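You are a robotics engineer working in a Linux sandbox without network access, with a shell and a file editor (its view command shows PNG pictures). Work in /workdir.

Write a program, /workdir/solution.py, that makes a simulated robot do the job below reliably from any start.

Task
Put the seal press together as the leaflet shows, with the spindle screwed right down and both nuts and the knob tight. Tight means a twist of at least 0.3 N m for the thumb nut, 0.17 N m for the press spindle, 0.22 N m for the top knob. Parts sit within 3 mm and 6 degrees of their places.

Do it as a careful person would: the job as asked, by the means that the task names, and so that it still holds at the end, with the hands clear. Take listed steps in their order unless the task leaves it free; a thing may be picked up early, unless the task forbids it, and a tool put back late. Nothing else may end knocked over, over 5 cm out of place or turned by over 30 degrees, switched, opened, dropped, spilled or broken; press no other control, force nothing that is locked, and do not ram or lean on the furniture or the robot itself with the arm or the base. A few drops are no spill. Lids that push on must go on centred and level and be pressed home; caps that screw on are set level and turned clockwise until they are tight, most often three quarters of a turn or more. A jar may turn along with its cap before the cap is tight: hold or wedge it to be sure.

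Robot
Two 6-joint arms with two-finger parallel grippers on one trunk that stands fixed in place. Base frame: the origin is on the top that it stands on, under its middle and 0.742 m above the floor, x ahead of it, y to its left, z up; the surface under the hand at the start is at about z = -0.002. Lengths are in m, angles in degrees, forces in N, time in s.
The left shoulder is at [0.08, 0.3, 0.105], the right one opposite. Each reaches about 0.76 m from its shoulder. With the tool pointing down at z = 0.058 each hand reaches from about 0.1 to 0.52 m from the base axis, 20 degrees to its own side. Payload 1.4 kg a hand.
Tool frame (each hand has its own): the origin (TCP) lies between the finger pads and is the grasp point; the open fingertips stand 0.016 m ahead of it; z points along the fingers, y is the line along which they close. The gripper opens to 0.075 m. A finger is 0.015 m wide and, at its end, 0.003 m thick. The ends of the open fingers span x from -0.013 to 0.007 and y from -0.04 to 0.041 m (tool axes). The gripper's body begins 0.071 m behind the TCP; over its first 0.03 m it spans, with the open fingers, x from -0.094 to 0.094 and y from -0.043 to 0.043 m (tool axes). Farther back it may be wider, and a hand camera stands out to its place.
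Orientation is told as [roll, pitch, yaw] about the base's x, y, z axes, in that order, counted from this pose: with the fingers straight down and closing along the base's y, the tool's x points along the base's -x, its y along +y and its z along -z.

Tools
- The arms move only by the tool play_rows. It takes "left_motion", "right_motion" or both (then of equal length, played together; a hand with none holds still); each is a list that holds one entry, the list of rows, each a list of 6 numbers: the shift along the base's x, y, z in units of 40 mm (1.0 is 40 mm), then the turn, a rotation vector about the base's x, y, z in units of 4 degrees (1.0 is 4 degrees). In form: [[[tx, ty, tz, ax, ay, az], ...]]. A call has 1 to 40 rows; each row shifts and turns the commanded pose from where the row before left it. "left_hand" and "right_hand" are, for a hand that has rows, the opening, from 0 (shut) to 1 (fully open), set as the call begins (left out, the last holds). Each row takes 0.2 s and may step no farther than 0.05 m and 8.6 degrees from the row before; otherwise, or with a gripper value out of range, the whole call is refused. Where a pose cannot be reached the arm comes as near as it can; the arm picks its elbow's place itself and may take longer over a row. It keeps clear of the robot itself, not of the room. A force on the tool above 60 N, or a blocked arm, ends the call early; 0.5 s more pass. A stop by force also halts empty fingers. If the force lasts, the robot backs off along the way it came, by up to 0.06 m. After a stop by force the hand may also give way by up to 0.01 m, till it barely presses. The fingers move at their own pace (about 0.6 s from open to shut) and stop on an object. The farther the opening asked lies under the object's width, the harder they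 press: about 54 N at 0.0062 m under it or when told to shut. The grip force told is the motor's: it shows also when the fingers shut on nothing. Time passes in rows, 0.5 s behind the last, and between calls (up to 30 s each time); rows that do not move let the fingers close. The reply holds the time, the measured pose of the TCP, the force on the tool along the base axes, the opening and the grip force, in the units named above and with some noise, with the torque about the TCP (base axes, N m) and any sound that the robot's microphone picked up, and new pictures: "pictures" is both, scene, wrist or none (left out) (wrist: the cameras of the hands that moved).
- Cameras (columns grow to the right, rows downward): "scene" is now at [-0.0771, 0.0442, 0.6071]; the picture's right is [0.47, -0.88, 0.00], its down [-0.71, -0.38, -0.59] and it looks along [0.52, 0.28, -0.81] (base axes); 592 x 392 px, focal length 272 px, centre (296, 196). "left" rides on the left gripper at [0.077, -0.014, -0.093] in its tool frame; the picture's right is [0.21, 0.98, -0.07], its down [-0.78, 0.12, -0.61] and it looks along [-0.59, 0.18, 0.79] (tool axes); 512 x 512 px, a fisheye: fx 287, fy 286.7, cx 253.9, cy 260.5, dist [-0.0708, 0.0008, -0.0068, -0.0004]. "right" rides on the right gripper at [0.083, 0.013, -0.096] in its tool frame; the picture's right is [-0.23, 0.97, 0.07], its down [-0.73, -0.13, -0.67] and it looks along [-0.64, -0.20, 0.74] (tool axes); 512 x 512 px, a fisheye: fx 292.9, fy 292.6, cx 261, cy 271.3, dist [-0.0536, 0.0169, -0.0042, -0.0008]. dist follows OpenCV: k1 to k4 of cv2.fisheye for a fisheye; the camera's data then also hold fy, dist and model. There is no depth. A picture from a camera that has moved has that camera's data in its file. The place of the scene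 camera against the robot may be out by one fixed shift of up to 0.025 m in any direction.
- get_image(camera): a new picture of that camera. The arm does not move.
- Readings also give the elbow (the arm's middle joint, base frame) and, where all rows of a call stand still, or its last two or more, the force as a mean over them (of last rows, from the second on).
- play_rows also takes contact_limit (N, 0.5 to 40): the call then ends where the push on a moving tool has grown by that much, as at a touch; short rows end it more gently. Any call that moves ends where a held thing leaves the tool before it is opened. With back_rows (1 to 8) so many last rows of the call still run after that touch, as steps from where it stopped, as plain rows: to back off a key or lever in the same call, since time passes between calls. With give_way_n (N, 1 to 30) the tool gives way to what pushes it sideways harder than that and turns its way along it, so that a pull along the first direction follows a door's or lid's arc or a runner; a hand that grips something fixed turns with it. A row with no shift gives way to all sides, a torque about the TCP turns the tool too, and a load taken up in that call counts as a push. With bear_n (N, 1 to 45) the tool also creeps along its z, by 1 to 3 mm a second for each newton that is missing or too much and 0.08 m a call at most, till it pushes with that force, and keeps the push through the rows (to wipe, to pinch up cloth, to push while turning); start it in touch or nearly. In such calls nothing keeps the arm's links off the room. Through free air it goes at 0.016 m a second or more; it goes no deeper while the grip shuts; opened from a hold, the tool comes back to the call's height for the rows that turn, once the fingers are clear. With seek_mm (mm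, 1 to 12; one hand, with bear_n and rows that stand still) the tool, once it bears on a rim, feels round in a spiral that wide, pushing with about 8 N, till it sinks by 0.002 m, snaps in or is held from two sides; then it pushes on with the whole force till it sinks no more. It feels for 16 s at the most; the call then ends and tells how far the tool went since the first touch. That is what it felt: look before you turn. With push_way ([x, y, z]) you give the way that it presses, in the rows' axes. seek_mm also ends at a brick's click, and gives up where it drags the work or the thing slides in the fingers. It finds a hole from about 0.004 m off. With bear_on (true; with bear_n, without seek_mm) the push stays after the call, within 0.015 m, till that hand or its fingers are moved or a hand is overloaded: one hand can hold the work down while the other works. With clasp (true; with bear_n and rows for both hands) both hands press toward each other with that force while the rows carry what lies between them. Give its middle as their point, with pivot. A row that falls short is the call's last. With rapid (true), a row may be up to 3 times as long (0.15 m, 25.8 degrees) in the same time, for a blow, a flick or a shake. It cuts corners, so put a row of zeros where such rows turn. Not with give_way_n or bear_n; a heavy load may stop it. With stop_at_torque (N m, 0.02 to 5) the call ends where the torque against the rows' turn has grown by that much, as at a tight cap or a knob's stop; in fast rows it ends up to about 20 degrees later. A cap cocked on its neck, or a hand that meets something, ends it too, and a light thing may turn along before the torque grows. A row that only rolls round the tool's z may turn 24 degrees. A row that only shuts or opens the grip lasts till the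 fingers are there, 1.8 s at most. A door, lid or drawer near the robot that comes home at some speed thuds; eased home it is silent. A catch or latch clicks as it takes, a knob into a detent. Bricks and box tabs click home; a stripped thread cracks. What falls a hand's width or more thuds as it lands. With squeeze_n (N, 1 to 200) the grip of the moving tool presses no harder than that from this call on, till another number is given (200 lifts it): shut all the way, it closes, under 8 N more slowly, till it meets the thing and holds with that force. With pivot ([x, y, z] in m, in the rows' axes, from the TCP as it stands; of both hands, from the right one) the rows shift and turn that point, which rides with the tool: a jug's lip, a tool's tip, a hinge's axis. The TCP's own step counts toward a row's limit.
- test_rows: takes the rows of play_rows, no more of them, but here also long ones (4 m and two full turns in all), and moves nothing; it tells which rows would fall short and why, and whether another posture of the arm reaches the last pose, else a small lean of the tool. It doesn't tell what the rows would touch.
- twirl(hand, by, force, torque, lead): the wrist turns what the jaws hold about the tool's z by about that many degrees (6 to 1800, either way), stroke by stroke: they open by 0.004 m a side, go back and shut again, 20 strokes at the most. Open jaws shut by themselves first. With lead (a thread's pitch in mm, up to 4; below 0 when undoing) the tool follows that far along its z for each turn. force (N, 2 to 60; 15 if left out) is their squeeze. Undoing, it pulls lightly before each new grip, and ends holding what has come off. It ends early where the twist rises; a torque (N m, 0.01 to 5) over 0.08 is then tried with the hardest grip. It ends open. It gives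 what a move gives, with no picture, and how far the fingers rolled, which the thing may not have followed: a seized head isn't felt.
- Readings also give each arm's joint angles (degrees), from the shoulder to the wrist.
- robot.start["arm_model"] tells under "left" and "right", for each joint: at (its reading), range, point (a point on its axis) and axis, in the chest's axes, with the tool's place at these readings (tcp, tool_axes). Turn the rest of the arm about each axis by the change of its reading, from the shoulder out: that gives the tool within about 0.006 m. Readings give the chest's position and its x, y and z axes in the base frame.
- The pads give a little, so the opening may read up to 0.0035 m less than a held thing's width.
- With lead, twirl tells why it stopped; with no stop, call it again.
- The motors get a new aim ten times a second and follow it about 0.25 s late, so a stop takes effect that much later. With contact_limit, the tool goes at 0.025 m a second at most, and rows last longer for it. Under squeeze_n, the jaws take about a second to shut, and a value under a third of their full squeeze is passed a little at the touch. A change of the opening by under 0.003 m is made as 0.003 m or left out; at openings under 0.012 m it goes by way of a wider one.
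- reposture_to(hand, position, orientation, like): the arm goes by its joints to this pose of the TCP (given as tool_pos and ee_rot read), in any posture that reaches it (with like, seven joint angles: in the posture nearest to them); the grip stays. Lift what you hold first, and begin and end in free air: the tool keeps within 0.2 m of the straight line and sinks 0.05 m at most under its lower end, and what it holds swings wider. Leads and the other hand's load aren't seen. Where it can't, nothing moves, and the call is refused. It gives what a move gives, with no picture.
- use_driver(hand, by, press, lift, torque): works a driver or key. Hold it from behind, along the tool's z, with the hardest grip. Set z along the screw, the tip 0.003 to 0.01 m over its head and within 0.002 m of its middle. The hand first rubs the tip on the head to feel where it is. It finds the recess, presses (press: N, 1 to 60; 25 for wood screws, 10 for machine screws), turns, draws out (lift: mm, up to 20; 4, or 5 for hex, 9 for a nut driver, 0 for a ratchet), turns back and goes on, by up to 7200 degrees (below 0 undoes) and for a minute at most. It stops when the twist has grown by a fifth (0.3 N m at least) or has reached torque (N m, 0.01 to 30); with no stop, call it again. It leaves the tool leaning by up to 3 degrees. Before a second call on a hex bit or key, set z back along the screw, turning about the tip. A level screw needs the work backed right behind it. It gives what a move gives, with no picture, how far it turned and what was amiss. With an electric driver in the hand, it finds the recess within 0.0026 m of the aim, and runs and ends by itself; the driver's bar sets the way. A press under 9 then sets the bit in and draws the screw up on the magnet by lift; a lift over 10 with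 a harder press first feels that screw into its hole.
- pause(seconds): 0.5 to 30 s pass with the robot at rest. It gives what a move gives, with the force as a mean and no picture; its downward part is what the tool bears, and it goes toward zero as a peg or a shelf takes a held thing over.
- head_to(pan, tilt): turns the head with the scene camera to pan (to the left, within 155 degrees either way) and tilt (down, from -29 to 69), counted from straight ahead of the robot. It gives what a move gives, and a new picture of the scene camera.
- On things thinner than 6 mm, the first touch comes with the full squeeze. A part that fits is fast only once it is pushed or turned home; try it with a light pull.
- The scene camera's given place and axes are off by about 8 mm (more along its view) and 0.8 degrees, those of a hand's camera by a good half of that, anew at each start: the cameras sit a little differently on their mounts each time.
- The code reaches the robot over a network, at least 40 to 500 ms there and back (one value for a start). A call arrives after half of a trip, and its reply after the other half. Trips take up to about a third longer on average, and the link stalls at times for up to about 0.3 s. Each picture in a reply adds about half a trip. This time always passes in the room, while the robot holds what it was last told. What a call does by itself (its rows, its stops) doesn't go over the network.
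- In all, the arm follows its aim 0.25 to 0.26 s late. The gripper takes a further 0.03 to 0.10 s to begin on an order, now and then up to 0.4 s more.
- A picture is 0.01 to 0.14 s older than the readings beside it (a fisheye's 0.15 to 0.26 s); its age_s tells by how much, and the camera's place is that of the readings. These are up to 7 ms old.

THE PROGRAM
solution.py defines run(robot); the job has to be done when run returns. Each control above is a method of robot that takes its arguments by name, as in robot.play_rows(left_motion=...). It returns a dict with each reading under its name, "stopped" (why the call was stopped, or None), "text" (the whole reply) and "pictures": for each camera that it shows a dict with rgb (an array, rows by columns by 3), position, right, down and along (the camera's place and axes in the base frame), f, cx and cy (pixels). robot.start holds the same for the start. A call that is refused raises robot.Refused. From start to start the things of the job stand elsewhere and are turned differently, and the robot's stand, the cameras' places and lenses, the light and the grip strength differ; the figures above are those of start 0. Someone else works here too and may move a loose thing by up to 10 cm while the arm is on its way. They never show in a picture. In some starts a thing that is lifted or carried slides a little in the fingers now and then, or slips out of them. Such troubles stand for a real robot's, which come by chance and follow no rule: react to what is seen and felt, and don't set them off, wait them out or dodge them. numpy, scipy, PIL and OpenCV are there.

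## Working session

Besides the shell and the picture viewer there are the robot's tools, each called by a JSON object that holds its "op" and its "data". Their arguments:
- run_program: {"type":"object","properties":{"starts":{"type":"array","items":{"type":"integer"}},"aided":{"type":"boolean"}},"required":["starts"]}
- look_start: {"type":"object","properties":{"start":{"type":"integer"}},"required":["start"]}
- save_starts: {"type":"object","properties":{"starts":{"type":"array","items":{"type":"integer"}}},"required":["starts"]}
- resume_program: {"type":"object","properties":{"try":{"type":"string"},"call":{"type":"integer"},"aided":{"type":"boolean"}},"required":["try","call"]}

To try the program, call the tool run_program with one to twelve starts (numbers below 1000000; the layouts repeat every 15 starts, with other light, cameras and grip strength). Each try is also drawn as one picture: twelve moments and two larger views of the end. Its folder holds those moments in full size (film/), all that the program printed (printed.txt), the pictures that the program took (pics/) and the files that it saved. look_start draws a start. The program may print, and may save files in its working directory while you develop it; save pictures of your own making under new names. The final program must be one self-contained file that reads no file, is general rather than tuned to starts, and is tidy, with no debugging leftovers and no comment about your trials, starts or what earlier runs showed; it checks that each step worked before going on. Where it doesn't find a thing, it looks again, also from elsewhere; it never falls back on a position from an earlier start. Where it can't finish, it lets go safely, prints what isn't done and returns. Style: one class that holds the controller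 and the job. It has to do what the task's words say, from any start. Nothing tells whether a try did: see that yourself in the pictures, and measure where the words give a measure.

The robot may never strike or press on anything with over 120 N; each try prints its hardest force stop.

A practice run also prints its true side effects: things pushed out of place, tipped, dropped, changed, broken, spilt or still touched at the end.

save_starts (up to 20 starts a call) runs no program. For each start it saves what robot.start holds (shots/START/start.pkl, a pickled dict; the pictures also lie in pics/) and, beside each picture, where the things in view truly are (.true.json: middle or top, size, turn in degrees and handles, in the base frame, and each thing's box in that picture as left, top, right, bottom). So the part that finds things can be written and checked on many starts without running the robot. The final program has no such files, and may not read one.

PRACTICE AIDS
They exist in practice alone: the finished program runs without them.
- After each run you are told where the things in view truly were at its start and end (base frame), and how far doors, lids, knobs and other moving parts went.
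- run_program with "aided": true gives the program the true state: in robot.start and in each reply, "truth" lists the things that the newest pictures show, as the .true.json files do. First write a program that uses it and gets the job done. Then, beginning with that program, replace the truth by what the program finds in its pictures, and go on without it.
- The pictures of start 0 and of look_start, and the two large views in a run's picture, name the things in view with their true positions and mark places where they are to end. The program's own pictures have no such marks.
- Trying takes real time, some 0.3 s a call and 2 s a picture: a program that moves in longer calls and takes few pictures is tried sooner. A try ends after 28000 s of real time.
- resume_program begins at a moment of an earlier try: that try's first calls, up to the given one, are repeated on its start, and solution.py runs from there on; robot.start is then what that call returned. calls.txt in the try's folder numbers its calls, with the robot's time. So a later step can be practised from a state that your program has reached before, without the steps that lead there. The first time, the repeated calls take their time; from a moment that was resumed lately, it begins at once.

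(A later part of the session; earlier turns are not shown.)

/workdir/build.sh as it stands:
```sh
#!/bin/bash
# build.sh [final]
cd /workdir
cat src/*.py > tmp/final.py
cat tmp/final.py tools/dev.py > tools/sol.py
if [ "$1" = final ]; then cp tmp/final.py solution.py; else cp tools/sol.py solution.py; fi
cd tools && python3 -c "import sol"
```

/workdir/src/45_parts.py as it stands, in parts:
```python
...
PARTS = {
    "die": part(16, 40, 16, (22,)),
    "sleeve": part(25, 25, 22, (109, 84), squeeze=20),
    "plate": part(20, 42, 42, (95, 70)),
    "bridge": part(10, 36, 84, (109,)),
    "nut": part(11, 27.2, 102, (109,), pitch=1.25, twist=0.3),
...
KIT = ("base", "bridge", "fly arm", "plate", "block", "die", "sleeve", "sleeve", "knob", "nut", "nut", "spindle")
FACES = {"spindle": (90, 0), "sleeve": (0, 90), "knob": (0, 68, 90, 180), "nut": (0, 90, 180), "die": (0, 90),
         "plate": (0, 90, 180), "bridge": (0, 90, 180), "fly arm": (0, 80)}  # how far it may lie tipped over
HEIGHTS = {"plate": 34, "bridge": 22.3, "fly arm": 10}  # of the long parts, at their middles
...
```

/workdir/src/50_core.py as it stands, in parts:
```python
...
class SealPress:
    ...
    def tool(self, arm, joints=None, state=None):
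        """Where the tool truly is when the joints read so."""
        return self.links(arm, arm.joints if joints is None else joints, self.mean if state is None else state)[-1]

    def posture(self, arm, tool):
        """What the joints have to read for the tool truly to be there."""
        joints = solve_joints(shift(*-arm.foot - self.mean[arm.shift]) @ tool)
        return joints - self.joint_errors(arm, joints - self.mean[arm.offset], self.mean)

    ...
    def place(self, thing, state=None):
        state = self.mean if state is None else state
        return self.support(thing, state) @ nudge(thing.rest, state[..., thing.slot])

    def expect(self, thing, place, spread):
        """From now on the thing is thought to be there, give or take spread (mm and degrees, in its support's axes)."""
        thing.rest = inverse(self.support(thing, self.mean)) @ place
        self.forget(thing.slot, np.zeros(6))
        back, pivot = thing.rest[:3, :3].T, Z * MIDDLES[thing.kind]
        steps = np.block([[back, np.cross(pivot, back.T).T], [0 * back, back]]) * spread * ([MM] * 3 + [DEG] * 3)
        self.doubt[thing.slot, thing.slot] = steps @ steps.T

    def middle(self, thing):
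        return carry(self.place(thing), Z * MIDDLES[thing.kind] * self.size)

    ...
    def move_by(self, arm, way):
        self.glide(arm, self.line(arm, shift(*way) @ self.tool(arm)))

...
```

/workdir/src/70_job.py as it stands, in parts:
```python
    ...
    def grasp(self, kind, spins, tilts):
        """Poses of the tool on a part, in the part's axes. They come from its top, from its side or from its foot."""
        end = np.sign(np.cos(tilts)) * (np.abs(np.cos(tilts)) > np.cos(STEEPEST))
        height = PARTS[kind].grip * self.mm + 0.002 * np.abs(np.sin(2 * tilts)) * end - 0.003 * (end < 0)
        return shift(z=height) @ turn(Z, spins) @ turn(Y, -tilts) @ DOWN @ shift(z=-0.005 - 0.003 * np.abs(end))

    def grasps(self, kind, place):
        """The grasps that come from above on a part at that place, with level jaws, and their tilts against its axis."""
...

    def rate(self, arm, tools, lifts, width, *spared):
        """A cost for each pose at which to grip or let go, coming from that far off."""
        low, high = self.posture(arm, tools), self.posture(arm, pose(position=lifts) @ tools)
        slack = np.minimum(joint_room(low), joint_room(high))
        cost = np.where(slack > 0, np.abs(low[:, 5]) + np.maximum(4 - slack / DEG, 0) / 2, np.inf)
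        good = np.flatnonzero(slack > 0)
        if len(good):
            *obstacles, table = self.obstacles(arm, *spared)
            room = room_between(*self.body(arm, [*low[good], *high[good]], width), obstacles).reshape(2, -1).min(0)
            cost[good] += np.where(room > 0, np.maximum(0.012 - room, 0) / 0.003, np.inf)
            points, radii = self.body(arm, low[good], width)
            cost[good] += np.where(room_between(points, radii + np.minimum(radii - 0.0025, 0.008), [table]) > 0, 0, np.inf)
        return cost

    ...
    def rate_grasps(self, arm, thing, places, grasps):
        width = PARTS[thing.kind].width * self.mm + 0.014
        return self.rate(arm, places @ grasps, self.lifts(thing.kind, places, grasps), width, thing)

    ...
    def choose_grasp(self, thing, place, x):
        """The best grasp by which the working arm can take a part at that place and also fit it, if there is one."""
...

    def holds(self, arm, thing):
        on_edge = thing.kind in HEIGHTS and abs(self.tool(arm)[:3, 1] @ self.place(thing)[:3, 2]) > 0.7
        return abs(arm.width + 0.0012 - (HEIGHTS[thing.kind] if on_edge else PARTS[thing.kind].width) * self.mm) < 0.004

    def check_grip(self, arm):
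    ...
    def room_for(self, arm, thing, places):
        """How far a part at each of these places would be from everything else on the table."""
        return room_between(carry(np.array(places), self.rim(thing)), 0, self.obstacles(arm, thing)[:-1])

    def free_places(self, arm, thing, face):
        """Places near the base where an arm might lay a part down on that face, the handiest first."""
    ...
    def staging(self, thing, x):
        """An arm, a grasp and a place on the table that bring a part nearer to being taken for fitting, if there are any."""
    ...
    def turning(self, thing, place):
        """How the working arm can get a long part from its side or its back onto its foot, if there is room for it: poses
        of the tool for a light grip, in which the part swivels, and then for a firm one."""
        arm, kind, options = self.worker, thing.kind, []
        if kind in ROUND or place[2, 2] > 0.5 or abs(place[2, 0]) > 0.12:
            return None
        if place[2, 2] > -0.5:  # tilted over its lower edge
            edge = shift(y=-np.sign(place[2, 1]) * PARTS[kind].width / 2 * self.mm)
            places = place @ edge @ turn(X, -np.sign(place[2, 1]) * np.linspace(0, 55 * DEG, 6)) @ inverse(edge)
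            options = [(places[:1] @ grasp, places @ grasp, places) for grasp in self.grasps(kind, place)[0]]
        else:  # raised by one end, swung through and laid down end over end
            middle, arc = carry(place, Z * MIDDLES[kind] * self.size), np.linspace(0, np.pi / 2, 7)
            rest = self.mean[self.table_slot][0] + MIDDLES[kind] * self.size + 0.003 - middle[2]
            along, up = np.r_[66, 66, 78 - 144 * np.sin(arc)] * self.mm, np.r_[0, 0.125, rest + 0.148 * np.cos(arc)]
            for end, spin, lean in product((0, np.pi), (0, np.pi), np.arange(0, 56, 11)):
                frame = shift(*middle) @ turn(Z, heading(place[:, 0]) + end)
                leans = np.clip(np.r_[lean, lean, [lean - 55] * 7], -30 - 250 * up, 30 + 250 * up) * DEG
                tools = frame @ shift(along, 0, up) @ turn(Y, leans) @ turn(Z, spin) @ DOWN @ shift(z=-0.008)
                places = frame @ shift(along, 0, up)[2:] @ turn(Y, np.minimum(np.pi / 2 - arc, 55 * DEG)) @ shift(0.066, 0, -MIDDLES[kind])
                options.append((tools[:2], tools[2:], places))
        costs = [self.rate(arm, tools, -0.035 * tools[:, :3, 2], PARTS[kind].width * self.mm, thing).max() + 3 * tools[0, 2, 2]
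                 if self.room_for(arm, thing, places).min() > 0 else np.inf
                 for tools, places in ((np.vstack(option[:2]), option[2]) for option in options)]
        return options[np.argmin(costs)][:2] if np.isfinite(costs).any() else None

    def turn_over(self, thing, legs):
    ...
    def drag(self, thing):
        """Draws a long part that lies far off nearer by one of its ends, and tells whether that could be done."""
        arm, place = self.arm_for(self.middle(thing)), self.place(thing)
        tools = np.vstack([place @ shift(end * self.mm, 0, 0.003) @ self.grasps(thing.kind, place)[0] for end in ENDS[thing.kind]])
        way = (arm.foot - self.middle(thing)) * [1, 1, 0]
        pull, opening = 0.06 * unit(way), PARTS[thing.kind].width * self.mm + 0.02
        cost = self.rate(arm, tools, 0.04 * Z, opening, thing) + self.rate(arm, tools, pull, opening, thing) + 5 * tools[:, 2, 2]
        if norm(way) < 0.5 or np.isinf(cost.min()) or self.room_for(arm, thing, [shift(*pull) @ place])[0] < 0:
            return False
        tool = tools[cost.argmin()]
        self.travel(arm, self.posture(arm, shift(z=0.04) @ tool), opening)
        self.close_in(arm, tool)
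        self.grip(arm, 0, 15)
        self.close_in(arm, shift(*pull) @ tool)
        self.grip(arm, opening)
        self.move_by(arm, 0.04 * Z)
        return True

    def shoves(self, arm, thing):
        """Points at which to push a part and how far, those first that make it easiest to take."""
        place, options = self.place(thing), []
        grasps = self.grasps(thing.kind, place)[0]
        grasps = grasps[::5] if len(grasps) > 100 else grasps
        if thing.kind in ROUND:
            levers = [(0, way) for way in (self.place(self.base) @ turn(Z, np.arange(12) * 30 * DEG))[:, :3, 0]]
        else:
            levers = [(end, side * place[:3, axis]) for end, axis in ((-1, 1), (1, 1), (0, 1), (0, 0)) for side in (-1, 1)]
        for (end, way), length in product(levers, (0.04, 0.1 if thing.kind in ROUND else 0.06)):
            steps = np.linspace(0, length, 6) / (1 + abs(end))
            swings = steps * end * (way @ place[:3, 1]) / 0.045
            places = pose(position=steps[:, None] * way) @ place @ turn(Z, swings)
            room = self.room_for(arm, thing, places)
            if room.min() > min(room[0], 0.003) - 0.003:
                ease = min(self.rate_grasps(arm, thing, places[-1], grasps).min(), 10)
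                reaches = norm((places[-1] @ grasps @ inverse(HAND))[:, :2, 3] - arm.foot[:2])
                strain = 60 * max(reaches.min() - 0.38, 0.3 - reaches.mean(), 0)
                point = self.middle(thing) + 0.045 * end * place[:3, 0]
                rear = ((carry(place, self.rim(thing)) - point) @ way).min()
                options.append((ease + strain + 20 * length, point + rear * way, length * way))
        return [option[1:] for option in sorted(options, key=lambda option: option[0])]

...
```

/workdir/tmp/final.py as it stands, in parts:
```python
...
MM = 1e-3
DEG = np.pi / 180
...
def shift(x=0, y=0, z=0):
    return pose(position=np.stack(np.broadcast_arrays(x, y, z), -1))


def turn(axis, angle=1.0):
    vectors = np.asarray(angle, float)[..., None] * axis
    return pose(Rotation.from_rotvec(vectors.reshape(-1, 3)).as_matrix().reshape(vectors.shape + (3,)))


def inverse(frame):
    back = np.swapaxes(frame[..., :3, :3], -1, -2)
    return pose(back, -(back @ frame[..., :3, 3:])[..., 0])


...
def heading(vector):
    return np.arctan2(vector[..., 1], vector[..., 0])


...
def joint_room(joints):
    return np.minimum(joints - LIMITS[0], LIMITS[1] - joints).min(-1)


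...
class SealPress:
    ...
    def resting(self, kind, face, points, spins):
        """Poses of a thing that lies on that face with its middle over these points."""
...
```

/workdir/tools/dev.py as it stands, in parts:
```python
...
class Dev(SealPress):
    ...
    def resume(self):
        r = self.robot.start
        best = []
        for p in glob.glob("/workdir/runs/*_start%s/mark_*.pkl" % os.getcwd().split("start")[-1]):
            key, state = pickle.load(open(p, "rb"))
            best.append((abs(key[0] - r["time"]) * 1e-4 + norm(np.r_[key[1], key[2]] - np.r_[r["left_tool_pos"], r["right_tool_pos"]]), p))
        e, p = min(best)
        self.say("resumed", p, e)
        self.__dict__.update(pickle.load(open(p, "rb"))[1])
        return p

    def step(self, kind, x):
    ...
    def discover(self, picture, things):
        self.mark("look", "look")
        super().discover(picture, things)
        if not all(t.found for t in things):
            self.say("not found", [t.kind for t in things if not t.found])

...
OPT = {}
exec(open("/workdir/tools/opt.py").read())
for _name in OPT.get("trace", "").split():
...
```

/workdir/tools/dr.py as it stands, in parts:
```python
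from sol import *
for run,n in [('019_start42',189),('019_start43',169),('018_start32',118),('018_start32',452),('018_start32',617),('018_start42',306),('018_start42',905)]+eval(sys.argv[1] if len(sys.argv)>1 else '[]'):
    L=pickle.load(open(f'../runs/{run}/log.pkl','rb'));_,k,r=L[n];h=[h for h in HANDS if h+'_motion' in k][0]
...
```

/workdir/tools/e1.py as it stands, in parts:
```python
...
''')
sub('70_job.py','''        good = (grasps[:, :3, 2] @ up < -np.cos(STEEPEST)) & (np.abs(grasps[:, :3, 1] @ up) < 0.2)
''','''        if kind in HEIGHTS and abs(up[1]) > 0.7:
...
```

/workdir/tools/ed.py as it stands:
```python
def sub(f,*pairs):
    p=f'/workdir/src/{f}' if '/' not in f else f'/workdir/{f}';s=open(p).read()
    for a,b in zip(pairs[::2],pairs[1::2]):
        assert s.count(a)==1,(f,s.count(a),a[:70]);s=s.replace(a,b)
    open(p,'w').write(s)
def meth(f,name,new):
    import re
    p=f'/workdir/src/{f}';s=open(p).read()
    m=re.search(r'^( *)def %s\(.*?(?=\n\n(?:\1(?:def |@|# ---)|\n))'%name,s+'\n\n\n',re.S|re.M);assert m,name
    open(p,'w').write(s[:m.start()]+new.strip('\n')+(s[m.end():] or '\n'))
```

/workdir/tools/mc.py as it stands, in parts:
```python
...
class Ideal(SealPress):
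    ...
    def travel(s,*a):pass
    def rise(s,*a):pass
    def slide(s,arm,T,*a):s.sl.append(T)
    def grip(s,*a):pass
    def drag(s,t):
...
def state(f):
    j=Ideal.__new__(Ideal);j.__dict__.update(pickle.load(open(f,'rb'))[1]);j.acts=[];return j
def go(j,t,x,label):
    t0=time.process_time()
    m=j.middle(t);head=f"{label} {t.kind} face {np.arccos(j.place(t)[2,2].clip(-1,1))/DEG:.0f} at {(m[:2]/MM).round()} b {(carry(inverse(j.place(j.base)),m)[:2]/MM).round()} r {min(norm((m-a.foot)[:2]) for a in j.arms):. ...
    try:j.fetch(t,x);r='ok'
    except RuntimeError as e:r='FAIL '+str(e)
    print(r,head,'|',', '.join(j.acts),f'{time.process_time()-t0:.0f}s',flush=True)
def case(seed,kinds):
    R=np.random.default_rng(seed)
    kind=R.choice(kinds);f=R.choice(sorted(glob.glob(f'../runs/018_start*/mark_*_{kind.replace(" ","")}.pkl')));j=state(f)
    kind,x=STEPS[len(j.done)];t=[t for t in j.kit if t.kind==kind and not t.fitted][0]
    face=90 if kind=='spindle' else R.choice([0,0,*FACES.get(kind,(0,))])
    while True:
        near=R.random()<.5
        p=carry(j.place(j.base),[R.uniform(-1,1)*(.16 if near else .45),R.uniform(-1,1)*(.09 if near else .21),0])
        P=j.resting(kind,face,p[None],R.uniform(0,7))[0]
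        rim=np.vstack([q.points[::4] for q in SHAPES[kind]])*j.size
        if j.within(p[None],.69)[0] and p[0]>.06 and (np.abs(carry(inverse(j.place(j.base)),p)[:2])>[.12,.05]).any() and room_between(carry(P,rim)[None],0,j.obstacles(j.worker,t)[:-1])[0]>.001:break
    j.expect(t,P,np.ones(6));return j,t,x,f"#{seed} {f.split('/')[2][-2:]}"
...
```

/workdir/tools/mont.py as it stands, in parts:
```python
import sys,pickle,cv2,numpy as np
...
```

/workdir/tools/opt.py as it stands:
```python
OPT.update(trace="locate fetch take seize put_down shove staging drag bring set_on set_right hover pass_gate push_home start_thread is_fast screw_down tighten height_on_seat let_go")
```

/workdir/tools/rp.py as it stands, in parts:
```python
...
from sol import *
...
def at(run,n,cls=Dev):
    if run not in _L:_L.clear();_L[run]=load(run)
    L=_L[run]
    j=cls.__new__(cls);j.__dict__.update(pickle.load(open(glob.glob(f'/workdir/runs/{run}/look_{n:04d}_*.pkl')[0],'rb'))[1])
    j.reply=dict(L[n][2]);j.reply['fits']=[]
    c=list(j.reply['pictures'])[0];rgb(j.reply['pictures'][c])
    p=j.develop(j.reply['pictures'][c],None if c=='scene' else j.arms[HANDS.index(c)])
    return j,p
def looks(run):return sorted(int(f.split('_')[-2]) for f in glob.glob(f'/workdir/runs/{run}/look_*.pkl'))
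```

```bash
cd /workdir/tools && python3 - <<'E'
from ed import *
sub('tools/dev.py','''        return p
''','''        for t in self.kit:
            t.__dict__.setdefault("fallen", not t.found)
        return p
''')
sub('tools/rp.py','''    j.reply=dict(L[n][2])''','''    [t.__dict__.setdefault("fallen", not t.found and t.rest is not None) for t in j.kit]
    j.reply=dict(L[n][2])''')
sub('tools/opt.py','shove staging','shove turn_over staging')
E
cd .. && ./build.sh && cd tools && cat > t1.py <<'E'
from rp import *
for run,lo,hi in (('019_start42',190,230),('019_start43',170,190)):
    for n in [n for n in looks(run) if lo<n<hi][:8]:
        j,p=at(run,n);t=j.kit[KIT.index('plate')];t.fallen=True;t.found=False
        print(run,n,p['arm'] is not None);j.discover(p,[t])
        if t.found:
            t0=time.time()
            P=j.place(t);print('   tilt',np.arccos(P[2,2])/DEG,'grasp',j.choose_grasp(t,P,0) is not None,'turning',j.turning(t,P) is not None,'staging',j.staging(t,0) is not None,time.time()-t0)
E
python3 t1.py | cut -c1-150
```

```text
019_start42 199 True
[0 273s] not found ['plate']
019_start42 201 True
[0 277s] see cand plate face 0 m -0.00 sc 0.48 col 0.03 sh 0.92 len 401 [468. -160. -2.]
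[0 277s] not found ['plate']
019_start42 203 False
[0 282s] see cand plate face 0 m 0.00 sc 0.65 col 0.31 sh 1.00 len 172 [492. -116. -2.]
[0 282s] see cand plate face 0 m -0.00 sc 0.52 col 0.36 sh 1.00 len 143 [540. -168. -2.]
[0 282s] see cand plate face 0 m 0.00 sc 0.61 col 0.31 sh 1.00 len 178 [476. -136. -2.]
[0 282s] see cand plate face 90 m -0.00 sc 0.60 col 0.26 sh 1.00 len 170 [512. -136. 18.]
[0 282s] see cand plate face 90 m -0.00 sc 0.51 col 0.14 sh 1.00 len 151 [480. -160. 18.]
[0 282s] see cand plate face 90 m -0.00 sc 0.57 col 0.38 sh 1.00 len 173 [498. -120. 18.]
[0 282s] see cand plate face 90 m -0.00 sc 0.55 col 0.19 sh 1.00 len 166 [462. -136. 18.]
[0 282s] see cand plate face 180 m 14.08 sc 0.73 col 0.64 sh 1.00 len 167 [512. -140. 31.]
[0 282s] see cand plate face 180 m -0.00 sc 0.55 col 0.40 sh 1.00 len 174 [492. -124. 31.]
[0 282s] see cand plate face 180 m -0.00 sc 0.53 col 0.24 sh 1.00 len 154 [564. -180. 31.]
[0 282s] see cand plate face 180 m -0.00 sc 0.48 col 0.37 sh 1.00 len 170 [488. -152. 31.]
[0 282s] FOUND plate True face 180 sc 0.73 col 0.64 len 167 chi 0 [516. -137. 12.] err [2.4 1.6 1.7] true [0.514 -0.139 0.013] yaw -67.0 tilt 180
[0 282s] > staging plate 0
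[0 282s] < staging None w 74.6 F [1.4 0.2 1.1] M [-0.07 0.0 -0.02] tcp [172.9 -364.6 181.5] [0.514 -0.139 0.013] yaw -67.0 tilt 180
   tilt 179.97571204699352 grasp False turning False staging False 5.482460260391235
019_start42 205 True
[0 287s] not found ['plate']
019_start42 207 True
[0 291s] not found ['plate']
019_start42 209 True
[0 296s] see cand plate face 0 m -0.00 sc 0.61 col 0.06 sh 1.00 len 523 [488. -120. -2.]
[0 296s] see cand plate face 90 m 0.00 sc 0.64 col 0.06 sh 1.00 len 523 [509. -134. 18.]
[0 296s] see cand plate face 90 m 0.00 sc 0.64 col 0.06 sh 1.00 len 523 [516. -156. 18.]
[0 296s] see cand plate face 90 m -0.00 sc 0.48 col 0.24 sh 1.00 len 528 [448. -91. 18.]
[0 296s] see cand plate face 180 m 40.48 sc 0.92 col 0.65 sh 1.00 len 485 [516. -140. 31.]
[0 296s] see cand plate face 180 m 40.95 sc 0.93 col 0.65 sh 1.00 len 485 [492. -148. 31.]
[0 296s] see cand plate face 180 m -0.00 sc 0.60 col 0.34 sh 1.00 len 495 [508. -116. 31.]
[0 296s] see cand plate face 180 m -0.00 sc 0.46 col 0.25 sh 1.00 len 371 [588. -192. 31.]
[0 296s] FOUND plate True face 180 sc 0.93 col 0.65 len 485 chi 1 [518. -138. 11.] err [4.4 0.8 0.6] true [0.514 -0.139 0.013] yaw -67.0 tilt 180
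[0 296s] > staging plate 0
[0 296s] < staging None w 74.6 F [-4.3 -2.7 -2.4] M [0.06 0.08 -0.03] tcp [384.4 -93.2 159.2] [0.514 -0.139 0.013] yaw -67.0 tilt 180
   tilt 179.46131203683643 grasp False turning False staging False 5.50162672996521
019_start42 211 True
[0 301s] see cand plate face 0 m -0.00 sc 0.46 col 0.50 sh 1.00 len 471 [184. -596. -2.]
[0 301s] see cand plate face 0 m 0.00 sc 0.63 col 0.43 sh 0.91 len 406 [140. -640. -2.]
[0 301s] see cand plate face 0 m -0.00 sc 0.48 col 0.41 sh 0.80 len 419 [160. -584. -2.]
[0 301s] see cand plate face 90 m -0.00 sc 0.56 col 0.14 sh 0.96 len 420 [182. -554. 18.]
[0 301s] see cand plate face 90 m 0.00 sc 0.65 col 0.05 sh 1.00 len 366 [188. -624. 18.]
[0 301s] see cand plate face 180 m -0.00 sc 0.55 col 0.23 sh 0.91 len 408 [144. -636. 31.]
[0 301s] see cand plate face 180 m -0.00 sc 0.46 col 0.26 sh 1.00 len 461 [188. -604. 31.]
[0 301s] not found ['plate']
019_start42 213 False
[0 306s] see cand plate face 0 m -0.00 sc 0.55 col 0.61 sh 1.00 len 197 [484. -120. -2.]
[0 306s] see cand plate face 0 m -0.00 sc 0.57 col 0.41 sh 1.00 len 199 [484. -148. -2.]
[0 306s] see cand plate face 0 m -0.00 sc 0.53 col 0.36 sh 1.00 len 182 [532. -172. -2.]
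[0 306s] see cand plate face 90 m -0.00 sc 0.52 col 0.62 sh 1.00 len 178 [516. -136. 18.]
[0 306s] see cand plate face 90 m -0.00 sc 0.49 col 0.12 sh 1.00 len 161 [484. -160. 18.]
[0 306s] see cand plate face 90 m -0.00 sc 0.51 col 0.42 sh 1.00 len 197 [501. -118. 18.]
[0 306s] see cand plate face 90 m -0.00 sc 0.54 col 0.25 sh 1.00 len 178 [467. -138. 18.]
[0 306s] see cand plate face 90 m -0.00 sc 0.56 col 0.28 sh 0.75 len 173 [-64. 276. 18.]
[0 306s] see cand plate face 90 m -0.00 sc 0.55 col 0.01 sh 0.83 len 202 [-96. 300. 18.]
[0 306s] see cand plate face 90 m -0.00 sc 0.52 col 0.26 sh 0.91 len 222 [-90. 255. 18.]
[0 306s] see cand plate face 90 m -0.00 sc 0.52 col 0.01 sh 0.86 len 213 [-110. 289. 18.]
[0 306s] see cand plate face 180 m 16.96 sc 0.73 col 0.65 sh 1.00 len 185 [512. -140. 31.]
[0 306s] see cand plate face 180 m -0.00 sc 0.54 col 0.49 sh 1.00 len 189 [492. -124. 31.]
[0 306s] see cand plate face 180 m -0.00 sc 0.60 col 0.36 sh 1.00 len 179 [516. -112. 31.]
[0 306s] see cand plate face 180 m -0.00 sc 0.53 col 0.58 sh 1.00 len 186 [488. -152. 31.]
[0 306s] FOUND plate True face 180 sc 0.73 col 0.65 len 185 chi 0 [517. -137. 12.] err [2.5 1.9 1.6] true [0.514 -0.139 0.013] yaw -67.0 tilt 180
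[0 306s] > staging plate 0
[0 306s] < staging None w 74.6 F [0.5 -1.0 2.6] M [-0.08 0.01 -0.01] tcp [172.1 -366.4 181.9] [0.514 -0.139 0.013] yaw -67.0 tilt 180
   tilt 179.96224422021942 grasp False turning False staging False 5.532572031021118
019_start43 173 True
[0 265s] see cand plate face 0 m 40.48 sc 0.91 col 0.59 sh 0.94 len 729 [404. -144. -2.]
[0 265s] FOUND plate True face 0 sc 0.91 col 0.59 len 729 chi 2 [406. -141. 22.] err [3.8 -0. -0.9] true [0.403 -0.141 0.02] yaw -82.0 tilt 17
[0 265s] > staging plate 0
[0 265s] < staging None w 74.9 F [0.0 0.4 1.7] M [-0.03 0.01 0.02] tcp [337.8 -115. 109.1] [0.403 -0.141 0.02] yaw -82.0 tilt 17
   tilt 16.416236399568902 grasp False turning False staging False 0.7170121669769287
019_start43 175 True
[0 274s] see cand plate face 0 m 36.52 sc 0.90 col 0.65 sh 0.90 len 543 [404. -144. -2.]
[0 274s] see cand plate face 90 m -0.00 sc 0.48 col 0.44 sh 0.90 len 517 [440. -133. 19.]
[0 274s] FOUND plate True face 0 sc 0.90 col 0.65 len 543 chi 2 [406. -141. 22.] err [3.8 0.1 -1.] true [0.403 -0.141 0.02] yaw -82.0 tilt 17
[0 274s] > staging plate 0
[0 274s] < staging None w 74.9 F [3.1 1.3 1.3] M [0.01 -0.06 0.04] tcp [292.6 -142.7 160.] [0.403 -0.141 0.02] yaw -82.0 tilt 17
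   tilt 15.319264311563556 grasp False turning False staging False 0.6458683013916016
019_start43 177 False
[0 283s] see cand plate face 0 m 24.13 sc 0.80 col 0.42 sh 1.00 len 217 [404. -148. -2.]
[0 283s] see cand plate face 90 m -0.00 sc 0.64 col 0.50 sh 0.61 len 126 [345. -145. 19.]
[0 283s] see cand plate face 90 m -0.00 sc 0.67 col 0.05 sh 0.61 len 132 [383. -135. 19.]
[0 283s] see cand plate face 180 m -0.00 sc 0.52 col 0.43 sh 0.65 len 141 [368. -140. 32.]
[0 283s] FOUND plate True face 0 sc 0.80 col 0.42 len 217 chi 2 [411. -142. 18.] err [7.7 -0.5 -5.] true [0.403 -0.141 0.02] yaw -82.0 tilt 17
[0 283s] > staging plate 0
[0 283s] < staging None w 74.9 F [0.5 -0.9 1.5] M [-0.01 0.01 0.05] tcp [168. -355.1 176.5] [0.403 -0.141 0.02] yaw -82.0 tilt 17
   tilt 0.6186521279780787 grasp False turning False staging False 0.6295466423034668
019_start43 179 True
[0 290s] not found ['plate']
019_start43 181 True
[0 298s] see cand plate face 90 m -0.00 sc 0.47 col 0.30 sh 0.63 len 281 [443. -131. 19.]
[0 298s] not found ['plate']
019_start43 183 True
[0 303s] see cand plate face 0 m 12.03 sc 0.85 col 0.50 sh 0.63 len 297 [400. -136. -2.]
[0 303s] see cand plate face 90 m -0.00 sc 0.50 col 0.09 sh 0.91 len 246 [408. -65. 19.]
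[0 303s] FOUND plate True face 0 sc 0.85 col 0.50 len 297 chi 3 [408. -139. 20.] err [5.4 1.9 -3.3] true [0.403 -0.141 0.02] yaw -82.0 tilt 17
[0 303s] > staging plate 0
[0 303s] < staging None w 74.9 F [-1.7 0.2 -1.5] M [-0.06 0.02 -0.03] tcp [262. -299.1 159.7] [0.403 -0.141 0.02] yaw -82.0 tilt 17
   tilt 14.441686364151852 grasp False turning False staging False 0.6828155517578125
019_start43 185 True
[0 311s] not found ['plate']
019_start43 187 False
[0 320s] see cand plate face 0 m 11.07 sc 0.74 col 0.37 sh 0.81 len 194 [404. -136. -2.]
[0 320s] FOUND plate True face 0 sc 0.74 col 0.37 len 194 chi 1 [410. -139. 18.] err [7.4 2.2 -5.3] true [0.403 -0.141 0.02] yaw -82.0 tilt 17
[0 320s] > staging plate 0
[0 320s] < staging None w 74.9 F [1.1 -0.6 2.7] M [-0.08 0.0 0.06] tcp [171.2 -354.8 177.4] [0.403 -0.141 0.02] yaw -82.0 tilt 17
   tilt 0.32333177538131863 grasp False turning False staging False 0.6934323310852051
```

```bash
cd /workdir/tools && python3 - <<'E'
from ed import *
sub('tools/mc.py','''    def rise(s,*a):pass
    def slide(s,arm,T,*a):s.sl.append(T)
''','''    def move_by(s,*a):pass
    def close_in(s,arm,T,*a):s.sl.append(T)
    def turn_over(s,t,legs):
        s.acts.append(f"turn {len(legs[0])}");s.expect(t,s.resting(t.kind,0,s.middle(t)[None],heading(s.place(t)[:,0]))[0],np.ones(6))
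''',"j.acts=[];return j","j.acts=[];[t.__dict__.setdefault('fallen',False) for t in j.kit];return j",
"R.choice([0,0,*FACES.get(kind,(0,))])","R.choice(FACES[kind][1:] if os.environ.get('ODD') else [0,0,*FACES[kind]])")
E
cat > t1.py <<'E'
from rp import *
j,p=at('019_start42',209,SealPress);t=j.kit[KIT.index('plate')];t.fallen=True;t.found=False
j.discover(p,[t]);arm=j.worker
rate=j.rate;room_for=j.room_for
def r(arm,tools,lifts,*a):
    c=rate(arm,tools,lifts,*a)
    if len(tools)==9:print('  cost',c,(joint_room(j.posture(arm,tools))/DEG).round())
    return c
def rf(*a):
    c=room_for(*a)
    if len(c)==7:print('room',c/MM)
    return c
j.rate=r;j.room_for=rf
j.turning(t,j.place(t))
P=j.free_places(arm,t,180);print(len(P),P[0])
j.turning(t,P[0])
G,tl=j.grasps('plate',j.place(t));print(tl/DEG,j.rate_grasps(arm,t,j.place(t),G))
E
python3 t1.py | cut -c1-170; cat mc.sh
```

```text
room [ 8.14 12.9  12.25 10.37  9.08  7.84  6.75]
  cost [inf inf inf inf inf inf inf inf inf] [  4. -23. -32. -37. -39. -40. -36. -28. -20.]
room [ 8.14 12.9  12.25 10.37  9.08  7.84  6.75]
  cost [inf inf inf inf inf inf inf inf inf] [ -0. -24. -28. -31. -33. -33. -32. -28. -20.]
room [ 8.14 12.9  12.25 10.37  9.08  7.84  6.75]
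  cost [inf inf inf inf inf inf inf inf inf] [ -9. -26. -26. -28. -29. -28. -27. -24. -20.]
room [ 8.14 12.9  12.25 10.37  9.08  7.84  6.75]
  cost [inf inf inf inf inf inf inf inf inf] [-17. -28. -25. -26. -26. -25. -23. -20. -17.]
room [ 8.14 12.9  12.25 10.37  9.08  7.84  6.75]
  cost [inf inf inf inf inf inf inf inf inf] [-17. -32. -25. -25. -25. -23. -21. -18.  -3.]
room [ 8.14 12.9  12.25 10.37  9.08  7.84  6.75]
  cost [inf inf inf inf inf inf inf inf inf] [-17. -38. -25. -25. -24. -22. -19.  -9.   3.]
room [ 8.14 12.9  12.25 10.37  9.08  7.84  6.75]
  cost [inf inf inf inf inf inf inf inf inf] [  7. -23. -32. -36. -37. -37. -34. -26. -19.]
room [ 8.14 12.9  12.25 10.37  9.08  7.84  6.75]
  cost [inf inf inf inf inf inf inf inf inf] [  4. -24. -28. -31. -32. -32. -30. -26. -19.]
room [ 8.14 12.9  12.25 10.37  9.08  7.84  6.75]
  cost [inf inf inf inf inf inf inf inf inf] [ -0. -26. -27. -28. -28. -28. -26. -23. -19.]
room [ 8.14 12.9  12.25 10.37  9.08  7.84  6.75]
  cost [inf inf inf inf inf inf inf inf inf] [ -6. -29. -26. -26. -26. -25. -22. -19. -17.]
room [ 8.14 12.9  12.25 10.37  9.08  7.84  6.75]
  cost [inf inf inf inf inf inf inf inf inf] [ -6. -33. -25. -26. -25. -23. -20. -17. -17.]
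room [ 8.14 12.9  12.25 10.37  9.08  7.84  6.75]
  cost [inf inf inf inf inf inf inf inf inf] [ -6. -40. -26. -26. -24. -22. -19. -17.  -7.]
room [20.54 40.   40.   37.02 35.84 24.15  4.92]
  cost [inf inf inf inf inf inf inf inf inf] [ -2. -22. -25. -30. -33. -35. -32. -25. -12.]
room [20.54 40.   40.   37.02 35.84 24.15  4.92]
  cost [inf inf inf inf inf inf inf inf inf] [-17. -24. -23. -26. -29. -29. -28. -25. -12.]
room [20.54 40.   40.   37.02 35.84 24.15  4.92]
  cost [inf inf inf inf inf inf inf inf inf] [-17. -27. -22. -25. -26. -26. -24. -21. -12.]
room [20.54 40.   40.   37.02 35.84 24.15  4.92]
  cost [inf inf inf inf inf inf inf inf inf] [-17. -30. -23. -24. -24. -23. -22. -19.  -3.]
room [20.54 40.   40.   37.02 35.84 24.15  4.92]
  cost [inf inf inf inf inf inf inf inf inf] [-17. -35. -23. -24. -24. -22. -20. -12.   2.]
room [20.54 40.   40.   37.02 35.84 24.15  4.92]
  cost [inf inf inf inf inf inf inf inf inf] [-17. -41. -25. -25. -24. -22. -19.  -8.   4.]
room [20.54 40.   40.   37.02 35.84 24.15  4.92]
  cost [inf inf inf inf inf inf inf inf inf] [  6. -23. -26. -30. -32. -33. -30. -23. -17.]
room [20.54 40.   40.   37.02 35.84 24.15  4.92]
  cost [inf inf inf inf inf inf inf inf inf] [  0. -25. -24. -27. -28. -28. -27. -23. -17.]
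room [20.54 40.   40.   37.02 35.84 24.15  4.92]
  cost [inf inf inf inf inf inf inf inf inf] [-10. -28. -23. -25. -26. -25. -23. -20. -17.]
room [20.54 40.   40.   37.02 35.84 24.15  4.92]
  cost [inf inf inf inf inf inf inf inf inf] [-18. -31. -24. -25. -25. -23. -21. -18. -17.]
room [20.54 40.   40.   37.02 35.84 24.15  4.92]
  cost [inf inf inf inf inf inf inf inf inf] [-18. -37. -24. -25. -24. -22. -20. -17.  -3.]
room [20.54 40.   40.   37.02 35.84 24.15  4.92]
  cost [inf inf inf inf inf inf inf inf inf] [-18. -44. -26. -26. -24. -22. -19. -17.   1.]
200 [[ 0.87  0.5   0.    0.36]
 [ 0.5  -0.87 -0.   -0.44]
 [ 0.    0.   -1.    0.03]
 [ 0.    0.    0.    1.  ]]
room [15.35 36.02 40.   40.   40.   40.   40.  ]
  cost [0.73  inf 0.79 0.92 1.08 1.24 1.33 1.32 1.26] [23. -5. 41. 38. 35. 32. 32. 36. 35.]
room [15.35 36.02 40.   40.   40.   40.   40.  ]
  cost [0.84  inf 0.82 0.93 1.05 1.17 1.28 1.32 1.26] [ 12. -18.  32.  29.  27.  28.  31.  36.  35.]
room [15.35 36.02 40.   40.   40.   40.   40.  ]
  cost [ inf  inf 0.82 0.91 1.01 1.11 1.19 1.25 1.26] [ -1. -39.  21.  20.  20.  23.  27.  34.  35.]
room [15.35 36.02 40.   40.   40.   40.   40.  ]
  cost [ inf  inf 2.36 1.74 0.96 1.04 1.11 1.16 1.18] [-12. -45.   9.  11.  13.  17.  23.  30.  39.]
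room [15.35 36.02 40.   40.   40.   40.   40.  ]
  cost [ inf  inf  inf  inf  inf 1.39 1.03 1.07 1.09] [-12. -51.  -3.   1.   6.  11.  18.  26.  34.]
room [15.35 36.02 40.   40.   40.   40.   40.  ]
  cost [ inf  inf  inf  inf  inf  inf 0.95 0.99 1.  ] [-12. -58. -17.  -9.  -3.   5.  12.  21.  29.]
room [15.35 36.02 40.   40.   40.   40.   40.  ]
  cost [ inf  inf  inf 3.19 1.78 1.59 1.48 1.49 1.56] [-13. -13.  -9.   2.  13.  24.  30.  30.  26.]
room [15.35 36.02 40.   40.   40.   40.   40.  ]
  cost [ inf  inf  inf 2.9  1.81 1.66 1.54 1.49 1.56] [-18. -18.  -6.   2.  11.  20.  27.  30.  26.]
room [15.35 36.02 40.   40.   40.   40.   40.  ]
  cost [ inf  inf  inf 3.66 1.86 1.74 1.64 1.58 1.56] [-23. -23.  -7.   1.   8.  15.  21.  25.  26.]
room [15.35 36.02 40.   40.   40.   40.   40.  ]
  cost [ inf  inf  inf  inf 1.93 1.82 1.73 1.68 1.66] [-28. -39.  -8.  -2.   5.  11.  16.  19.  20.]
room [15.35 36.02 40.   40.   40.   40.   40.  ]
  cost [ inf  inf  inf  inf 3.96 1.91 1.83 1.78 1.76] [-28. -58. -11.  -6.   0.   6.  10.  13.  14.]
room [15.35 36.02 40.   40.   40.   40.   40.  ]
  cost [ inf  inf  inf  inf  inf  inf 1.94 1.89 1.87] [-28. -65. -15. -10.  -5.  -0.   4.   7.   8.]
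room [40. 40. 40. 40. 40. 40. 40.]
  cost [1.87  inf  inf  inf  inf  inf  inf  inf  inf] [  8.   4. -42. -47. -51. -54. -47. -34. -29.]
room [40. 40. 40. 40. 40. 40. 40.]
  cost [1.76 3.28  inf  inf  inf  inf  inf  inf  inf] [ 14.   9. -33. -37. -39. -39. -37. -34. -29.]
room [40. 40. 40. 40. 40. 40. 40.]
  cost [1.66 1.66  inf  inf  inf  inf  inf  inf  inf] [ 20.  13. -24. -27. -28. -26. -28. -29. -29.]
room [40. 40. 40. 40. 40. 40. 40.]
  cost [1.58 1.55  inf  inf  inf  inf  inf  inf  inf] [ 24.  16. -16. -18. -17. -19. -21. -23. -23.]
room [40. 40. 40. 40. 40. 40. 40.]
  cost [1.58 1.44  inf  inf  inf  inf  inf  inf  inf] [ 24.  18.  -9.  -9.  -9. -13. -16. -18. -18.]
room [40. 40. 40. 40. 40. 40. 40.]
  cost [1.58 1.32  inf  inf  inf  inf  inf  inf  inf] [ 24.  19.  -3.  -2.  -3.  -8. -11. -13. -13.]
room [40. 40. 40. 40. 40. 40. 40.]
  cost [ 1. inf inf inf inf inf inf inf inf] [ 31.   3. -34. -41. -48. -57. -51. -42. -17.]
room [40. 40. 40. 40. 40. 40. 40.]
  cost [1.09  inf  inf  inf  inf  inf  inf  inf  inf] [ 37.   8. -28. -33. -38. -44. -47. -42. -17.]
room [40. 40. 40. 40. 40. 40. 40.]
  cost [1.18 1.33  inf  inf  inf  inf  inf  inf  inf] [ 37.  12. -21. -25. -28. -30. -29. -25. -17.]
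room [40. 40. 40. 40. 40. 40. 40.]
  cost [1.24 1.27  inf  inf  inf  inf  inf  inf  inf] [ 34.  15. -15. -18. -19. -18. -15. -10.  -3.]
room [40. 40. 40. 40. 40. 40. 40.]
  cost [1.24 1.37  inf  inf  inf  inf  inf  inf 1.79] [ 34.  17.  -9. -11. -10.  -8.  -3.   3.  10.]
room [40. 40. 40. 40. 40. 40. 40.]
  cost [1.24 1.55  inf  inf  inf  inf  inf 0.74 0.73] [34. 17. -4. -4. -2.  2.  7. 14. 21.]
[-180.  -172.5 -165.  -157.5 -150.  -142.5 -135.   135.   142.5  150.   157.5  165.   172.5 -180.  -172.5 -165.  -157.5 -150.  -142.5 -135.   135.   142.5  150.   157.5  
export OMP_NUM_THREADS=1 OPENBLAS_NUM_THREADS=1; (timeout 500 python3 mc.py 0 $1 "$2" > ../tmp/mc0.txt 2>&1 &  timeout 500 python3 mc.py 1000 $1 "$2" > ../tmp/mc1.txt 2>&1; wait); cat ../tmp/mc[01].txt | cut -c1-4 | sort | uniq -c; cat ../tmp/mc[01].txt | grep -v "^ok" | tr -s ' ' | cut -c10-${3:-200} | head -${4:-12}
```

```bash
cd /workdir/tools && python3 - <<'E'
from ed import *
sub('70_job.py','np.arange(0, 56, 11)','np.arange(-22, 78, 11)',
'''        costs = [self.rate(arm, tools, -0.035 * tools[:, :3, 2], PARTS[kind].width * self.mm, thing).max() + 3 * tools[0, 2, 2]
                 if self.room_for(arm, thing, places).min() > 0 else np.inf
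                 for tools, places in ((np.vstack(option[:2]), option[2]) for option in options)]
        return options[np.argmin(costs)][:2] if np.isfinite(costs).any() else None
''','''        light, firm, places = map(np.array, zip(*options))
        tools = np.concatenate([light, firm], 1)
        cost = self.rate(arm, np.vstack(tools), 0.005 * Z, self.span(thing, inverse(place) @ tools[0, 0]) + 0.008, thing)
        cost = cost.reshape(len(tools), -1).max(1) + self.rate_grasps(arm, thing, place, inverse(place) @ tools[:, 0]) + 3 * tools[:, 0, 2, 2]
        for index in np.argsort(cost)[:np.isfinite(cost).sum()]:
            if self.room_for(arm, thing, places[index]).min() > 0:
                return light[index], firm[index]
        return None
''','''    def holds(self, arm, thing):
        on_edge = thing.kind in HEIGHTS and abs(self.tool(arm)[:3, 1] @ self.place(thing)[:3, 2]) > 0.7
        return abs(arm.width + 0.0012 - (HEIGHTS[thing.kind] if on_edge else PARTS[thing.kind].width) * self.mm) < 0.004
''','''    def holds(self, arm, thing):
        return abs(arm.width + 0.0012 - self.span(thing, inverse(self.place(thing)) @ self.tool(arm))) < 0.004
''','''    def rate(self, arm,''','''    def span(self, thing, grasp):
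        """How far apart the fingers are in that grasp."""
        return (HEIGHTS[thing.kind] if thing.kind in HEIGHTS and abs(grasp[2, 1]) > 0.7 else PARTS[thing.kind].width) * self.mm

    def rate(self, arm,''')
E
cd .. && ./build.sh && cd tools && ODD=1 ./mc.sh 25 "plate,bridge,fly arm" 220 12; grep ^ok ../tmp/mc0.txt | tr -s ' ' | cut -c1-170 | head -25
```

```text
     10 FAIL
     40 ok #
fly arm can't be taken #0 38 fly arm face 80 at [ 485. -162.] b [-147. -87.] r 0.45 | shove [4. 6.] e0 tilt 35 fork, shove [4. 6.] e1 tilt 45 fork, shove [-16. 22.] e1 tilt 45 flat, shove [-28. 23.] e0 tilt 35 f
fly arm can't be taken #2 32 fly arm face 80 at [ 471. -446.] b [-281. -187.] r 0.44 | shove [-7. -2.] e1 tilt 22 fork, shove [-0. 18.] e1 tilt 35 flat, shove [ 14. -38.] e0 tilt 8 flat, shove [-14. 38.] e0 tilt
fly arm can't be taken #4 40 fly arm face 80 at [745. 386.] b [ 429. -176.] r 0.69 | shove [ 6. -3.] e0 tilt 55 flat, shove [ 6. -3.] e0 tilt 55 flat, shove [-9. 5.] e1 tilt 55 flat, shove [ -9. -37.] e-1 tilt 5
fly arm can't be taken #7 38 fly arm face 80 at [225. 137.] b [ 248. -115.] r 0.23 | shove [-6. -4.] e1 tilt 22 fork, shove [ 21. -30.] e0 tilt 55 fork, shove [-21. 30.] e0 tilt 8 flat, shove [ 21. -30.] e0 tilt
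fly arm can't be taken #15 38 fly arm face 80 at [ 511. -542.] b [-434. 163.] r 0.51 | drag, shove [ 37. -16.] e0 tilt 8 fork, shove [-3. -6.] e-1 tilt 55 flat, shove [18. -1.] e1 tilt 8 fork, shove [ 45. -13.] 
fly arm can't be taken #17 39 fly arm face 80 at [684. 295.] b [ 299. -195.] r 0.62 | shove [ 5. -5.] e-1 tilt 55 flat, shove [-10. -25.] e-1 tilt 45 flat, shove [-33. -43.] e-1 tilt 55 flat, shove [-41. -42.] e
fly arm can't be taken #20 32 fly arm face 80 at [ 197. -292.] b [-128. 88.] r 0.14 | shove [10. 2.] e-1 tilt 22 flat, shove [ 14. -36.] e-1 tilt 35 fork, shove [ 11. -57.] e-1 tilt 35 fork, shove [ 4. -55.] e0 
fly arm can't be taken #1004 30 fly arm face 80 at [111. -50.] b [-337. 25.] r 0.26 | shove [-10. -4.] e0 tilt 8 fork, shove [-7. -2.] e0 tilt 8 fork, shove [ 14. -38.] e0 tilt 45 fork, shove [ 14. -38.] e0 tilt
fly arm can't be taken #1012 32 fly arm face 80 at [ 133. -399.] b [-235. 151.] r 0.12 | shove [ 2. -7.] e0 tilt 35 fork, shove [-3. 10.] e-1 tilt 22 fork, shove [38. 4.] e1 tilt 35 fork, shove [56. 16.] e1 tilt
fly arm can't be taken #1020 36 fly arm face 80 at [167. 300.] b [104. 98.] r 0.11 | shove [-16. 37.] e0 tilt 35 flat, shove [-16. 37.] e0 tilt 35 fork, shove [6. 3.] e-1 tilt 22 fork, shove [-13. 13.] e-1 tilt 
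ok #1 36 bridge face 180 at [299. 338.] b [144. -34.] r 0.24 | take l 0/180, put [364. 420.], turn 2, take l 0/0 1s
ok #3 30 fly arm face 80 at [388. 455.] b [214. 192.] r 0.36 | shove [-6. -3.] e-1 tilt 8 fork, shove [-13. 13.] e1 tilt 8 flat, turn 1, take l 15/15 12s
ok #5 39 fly arm face 80 at [404. 177.] b [ 14. -90.] r 0.37 | shove [-3. 6.] e-1 tilt 8 fork, shove [-14. -12.] e1 tilt 8 fork, shove [27. 16.] e-1 tilt 22 flat, take l 
ok #6 36 bridge face 180 at [175. 155.] b [-40. 88.] r 0.19 | take l 0/180, put [364. 420.], turn 2, take l 0/0 1s
ok #8 32 fly arm face 80 at [ 308. -294.] b [-129. -24.] r 0.25 | shove [60. 5.] e0 tilt 22 flat, shove [ 1. -7.] e0 tilt 8 fork, turn 1, take r 0/0 11s
ok #9 41 bridge face 180 at [ 508. -156.] b [-139. -89.] r 0.47 | take r 15/165, put [ 394. -333.], turn 2, take r 0/0 1s
ok #10 40 fly arm face 80 at [572. 367.] b [293. -68.] r 0.52 | drag, shove [ 5. -4.] e-1 tilt 35 fork, shove [ -6. -17.] e-1 tilt 55 flat, shove [-24. -40.] e-1 tilt 45 
ok #11 31 plate face 180 at [ 216. -278.] b [ 44. 202.] r 0.16 | take r 0/180, put [ 312. -462.], turn 2, take r 0/0 1s
ok #12 32 bridge face 180 at [ 117. -510.] b [-346. 166.] r 0.22 | turn 2, take r 0/0 0s
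ok #13 39 fly arm face 80 at [605. 351.] b [ 280. -100.] r 0.55 | drag, shove [34. 21.] e0 tilt 8 fork, drag, shove [-4. 6.] e-1 tilt 8 fork, shove [-12. -14.] e1 tilt 22
ok #14 41 plate face 180 at [206. 5.] b [195. -14.] r 0.33 | turn 2, take r 0/0 0s
ok #16 38 bridge face 180 at [229. 240.] b [ 319. -191.] r 0.18 | take l 8/172, put [119. 30.], turn 2, take r 0/0 1s
ok #18 33 fly arm face 80 at [ 504. -279.] b [-197. -175.] r 0.44 | shove [-3. 6.] e1 tilt 22 fork, shove [18. 3.] e-1 tilt 8 fork, shove [44. 17.] e-1 tilt 35 fork, shov
ok #19 35 bridge face 90 at [230. 280.] b [ 376. -190.] r 0.17 | take l 0/90, put [141. 18.], turn 1, take r 0/0 1s
ok #21 40 plate face 90 at [526. 252.] b [ 179. -117.] r 0.47 | turn 1, take l 0/0 0s
ok #22 32 fly arm face 80 at [ 257. -296.] b [-132. 28.] r 0.20 | shove [ 1. -7.] e0 tilt 22 fork, turn 1, take r 0/0 4s
ok #23 39 plate face 90 at [437. 584.] b [316. 184.] r 0.47 | turn 1, take l 8/8 0s
ok #24 33 bridge face 180 at [ 244. -479.] b [-372. 102.] r 0.26 | take r 0/180, put [186. 27.], turn 2, take r 0/0 1s
```

```bash
cd /workdir/tools && python3 - <<'E'
from ed import *
sub('70_job.py','np.linspace(0, 55 * DEG, 6)','np.linspace(0, np.arccos(place[2, 2]) - 37 * DEG, 6)',
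'tools[0, 0]) + 0.008','tools[0, 0]) + 0.004',
'[place @ shift(end * self.mm, 0, 0.003) @ self.grasps','[shift(z=0.003) @ place @ shift(end * self.mm) @ self.grasps',
'''        place, options = self.place(thing), []
''','''        place, options = self.place(thing), []
        level = shift(*self.middle(thing)) @ turn(Z, heading(place[:, 0]))
''','side * place[:3, axis]','side * level[:3, axis]','(way @ place[:3, 1])','(way @ level[:3, 1])',
'@ place @ turn(Z, swings)','@ level @ turn(Z, swings) @ inverse(level) @ place')
E
cd .. && ./build.sh && cd tools && ODD=1 ./mc.sh 40 "plate,bridge,fly arm,knob,die" 220 12;  cat > t1.py <<'E'
from rp import *
from mc import *
for run,n in (('019_start42',209),('019_start43',173)):
    j,p=at(run,n,SealPress);t=j.kit[KIT.index('plate')];t.fallen=True;t.found=False
    j.discover(p,[t]);j.__class__=Ideal;j.acts=[];go(j,t,0,run)
E
python3 t1.py
```

```text
     80 ok #
ok 019_start42 plate face 179 at [ 518. -138.] b [ -46. -168.] r 0.49 | take l 45/135, put [360.  15.], turn 2, take r 0/0 2s
ok 019_start43 plate face 16 at [ 406. -141.] b [ -33. -103.] r 0.38 | shove [59.  8.] e-1 tilt 22 fork, take r 16/0 3s
```

```bash
cd /workdir && echo 'OPT.update(steps=4)' >> tools/opt.py && cat tools/opt.py | cut -c1-100
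```

```text
OPT.update(trace="locate fetch take seize put_down shove turn_over staging drag bring set_on set_rig
OPT.update(steps=4)
```

{"op": "resume_program", "data": {"try": "019_start42", "call": 191, "aided": true}}

```text
start 42: the program ran to its end; ended at 784 s after 275 calls; force stops 0; side effects: none; picture: runs/020_start42/film.png
truly, at the start (base frame, m): counter die middle [0.521, -0.504, 0.005], turned 30.0 degrees; spring sleeve middle [0.174, 0.084, 0.013], turned -28.0 degrees; die plate middle [0.448, -0.115, 0.013], turned -54.0 degrees; press bridge middle [0.165, -0.096, 0.007], turned -152.0 degrees; fly arm middle [0.738, -0.32, 0.01], turned -104.0 degrees; thumb nut middle [0.258, -0.364, 0.004], turned 70.0 degrees; thumb nut middle [0.07, 0.048, 0.004], turned -2.0 degrees; press spindle middle [0.514, -0.43, 0.012], turned -81.0 degrees; top knob middle [0.256, 0.004, 0.01], turned 149.0 degrees; spindle block middle [0.533, -0.35, 0.014], turned -73.0 degrees; leaflet middle [0.587, -0.007, 0.133], turned -54.0 degrees
truly, at the end (base frame, m): counter die middle [0.355, -0.209, 0.021], turned 74.0 degrees; spring sleeve middle [0.316, -0.163, 0.035], turned 167.0 degrees; spring sleeve middle [0.394, -0.258, 0.035], turned -116.0 degrees; die plate middle [0.355, -0.21, 0.055], turned -51.0 degrees; press bridge middle [0.17, -0.106, 0.007], turned -141.0 degrees; fly arm middle [0.738, -0.32, 0.01], turned -104.0 degrees; thumb nut middle [0.258, -0.364, 0.004], turned 70.0 degrees; thumb nut middle [0.07, 0.048, 0.004], turned -2.0 degrees; press spindle middle [0.514, -0.43, 0.012], turned -81.0 degrees; top knob middle [0.256, 0.004, 0.01], turned 149.0 degrees; spindle block middle [0.533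, -0.35, 0.014], turned -73.0 degrees; leaflet middle [0.588, -0.007, 0.133], turned -54.0 degrees
Trouble: the right arm stopped in row 6 (right hand): the held thing left the tool; the commanded pose is now the measured one.
Trouble: the right arm met something.
Traceback (most recent call last):
  File "solution.py", line 1974, in run
    job.work()
    ~~~~~~~~^^
  File "solution.py", line 1770, in work
    self.step(*step)
    ~~~~~~~~~^^^^^^^
  File "solution.py", line 1898, in step
    raise KeyboardInterrupt
KeyboardInterrupt
```

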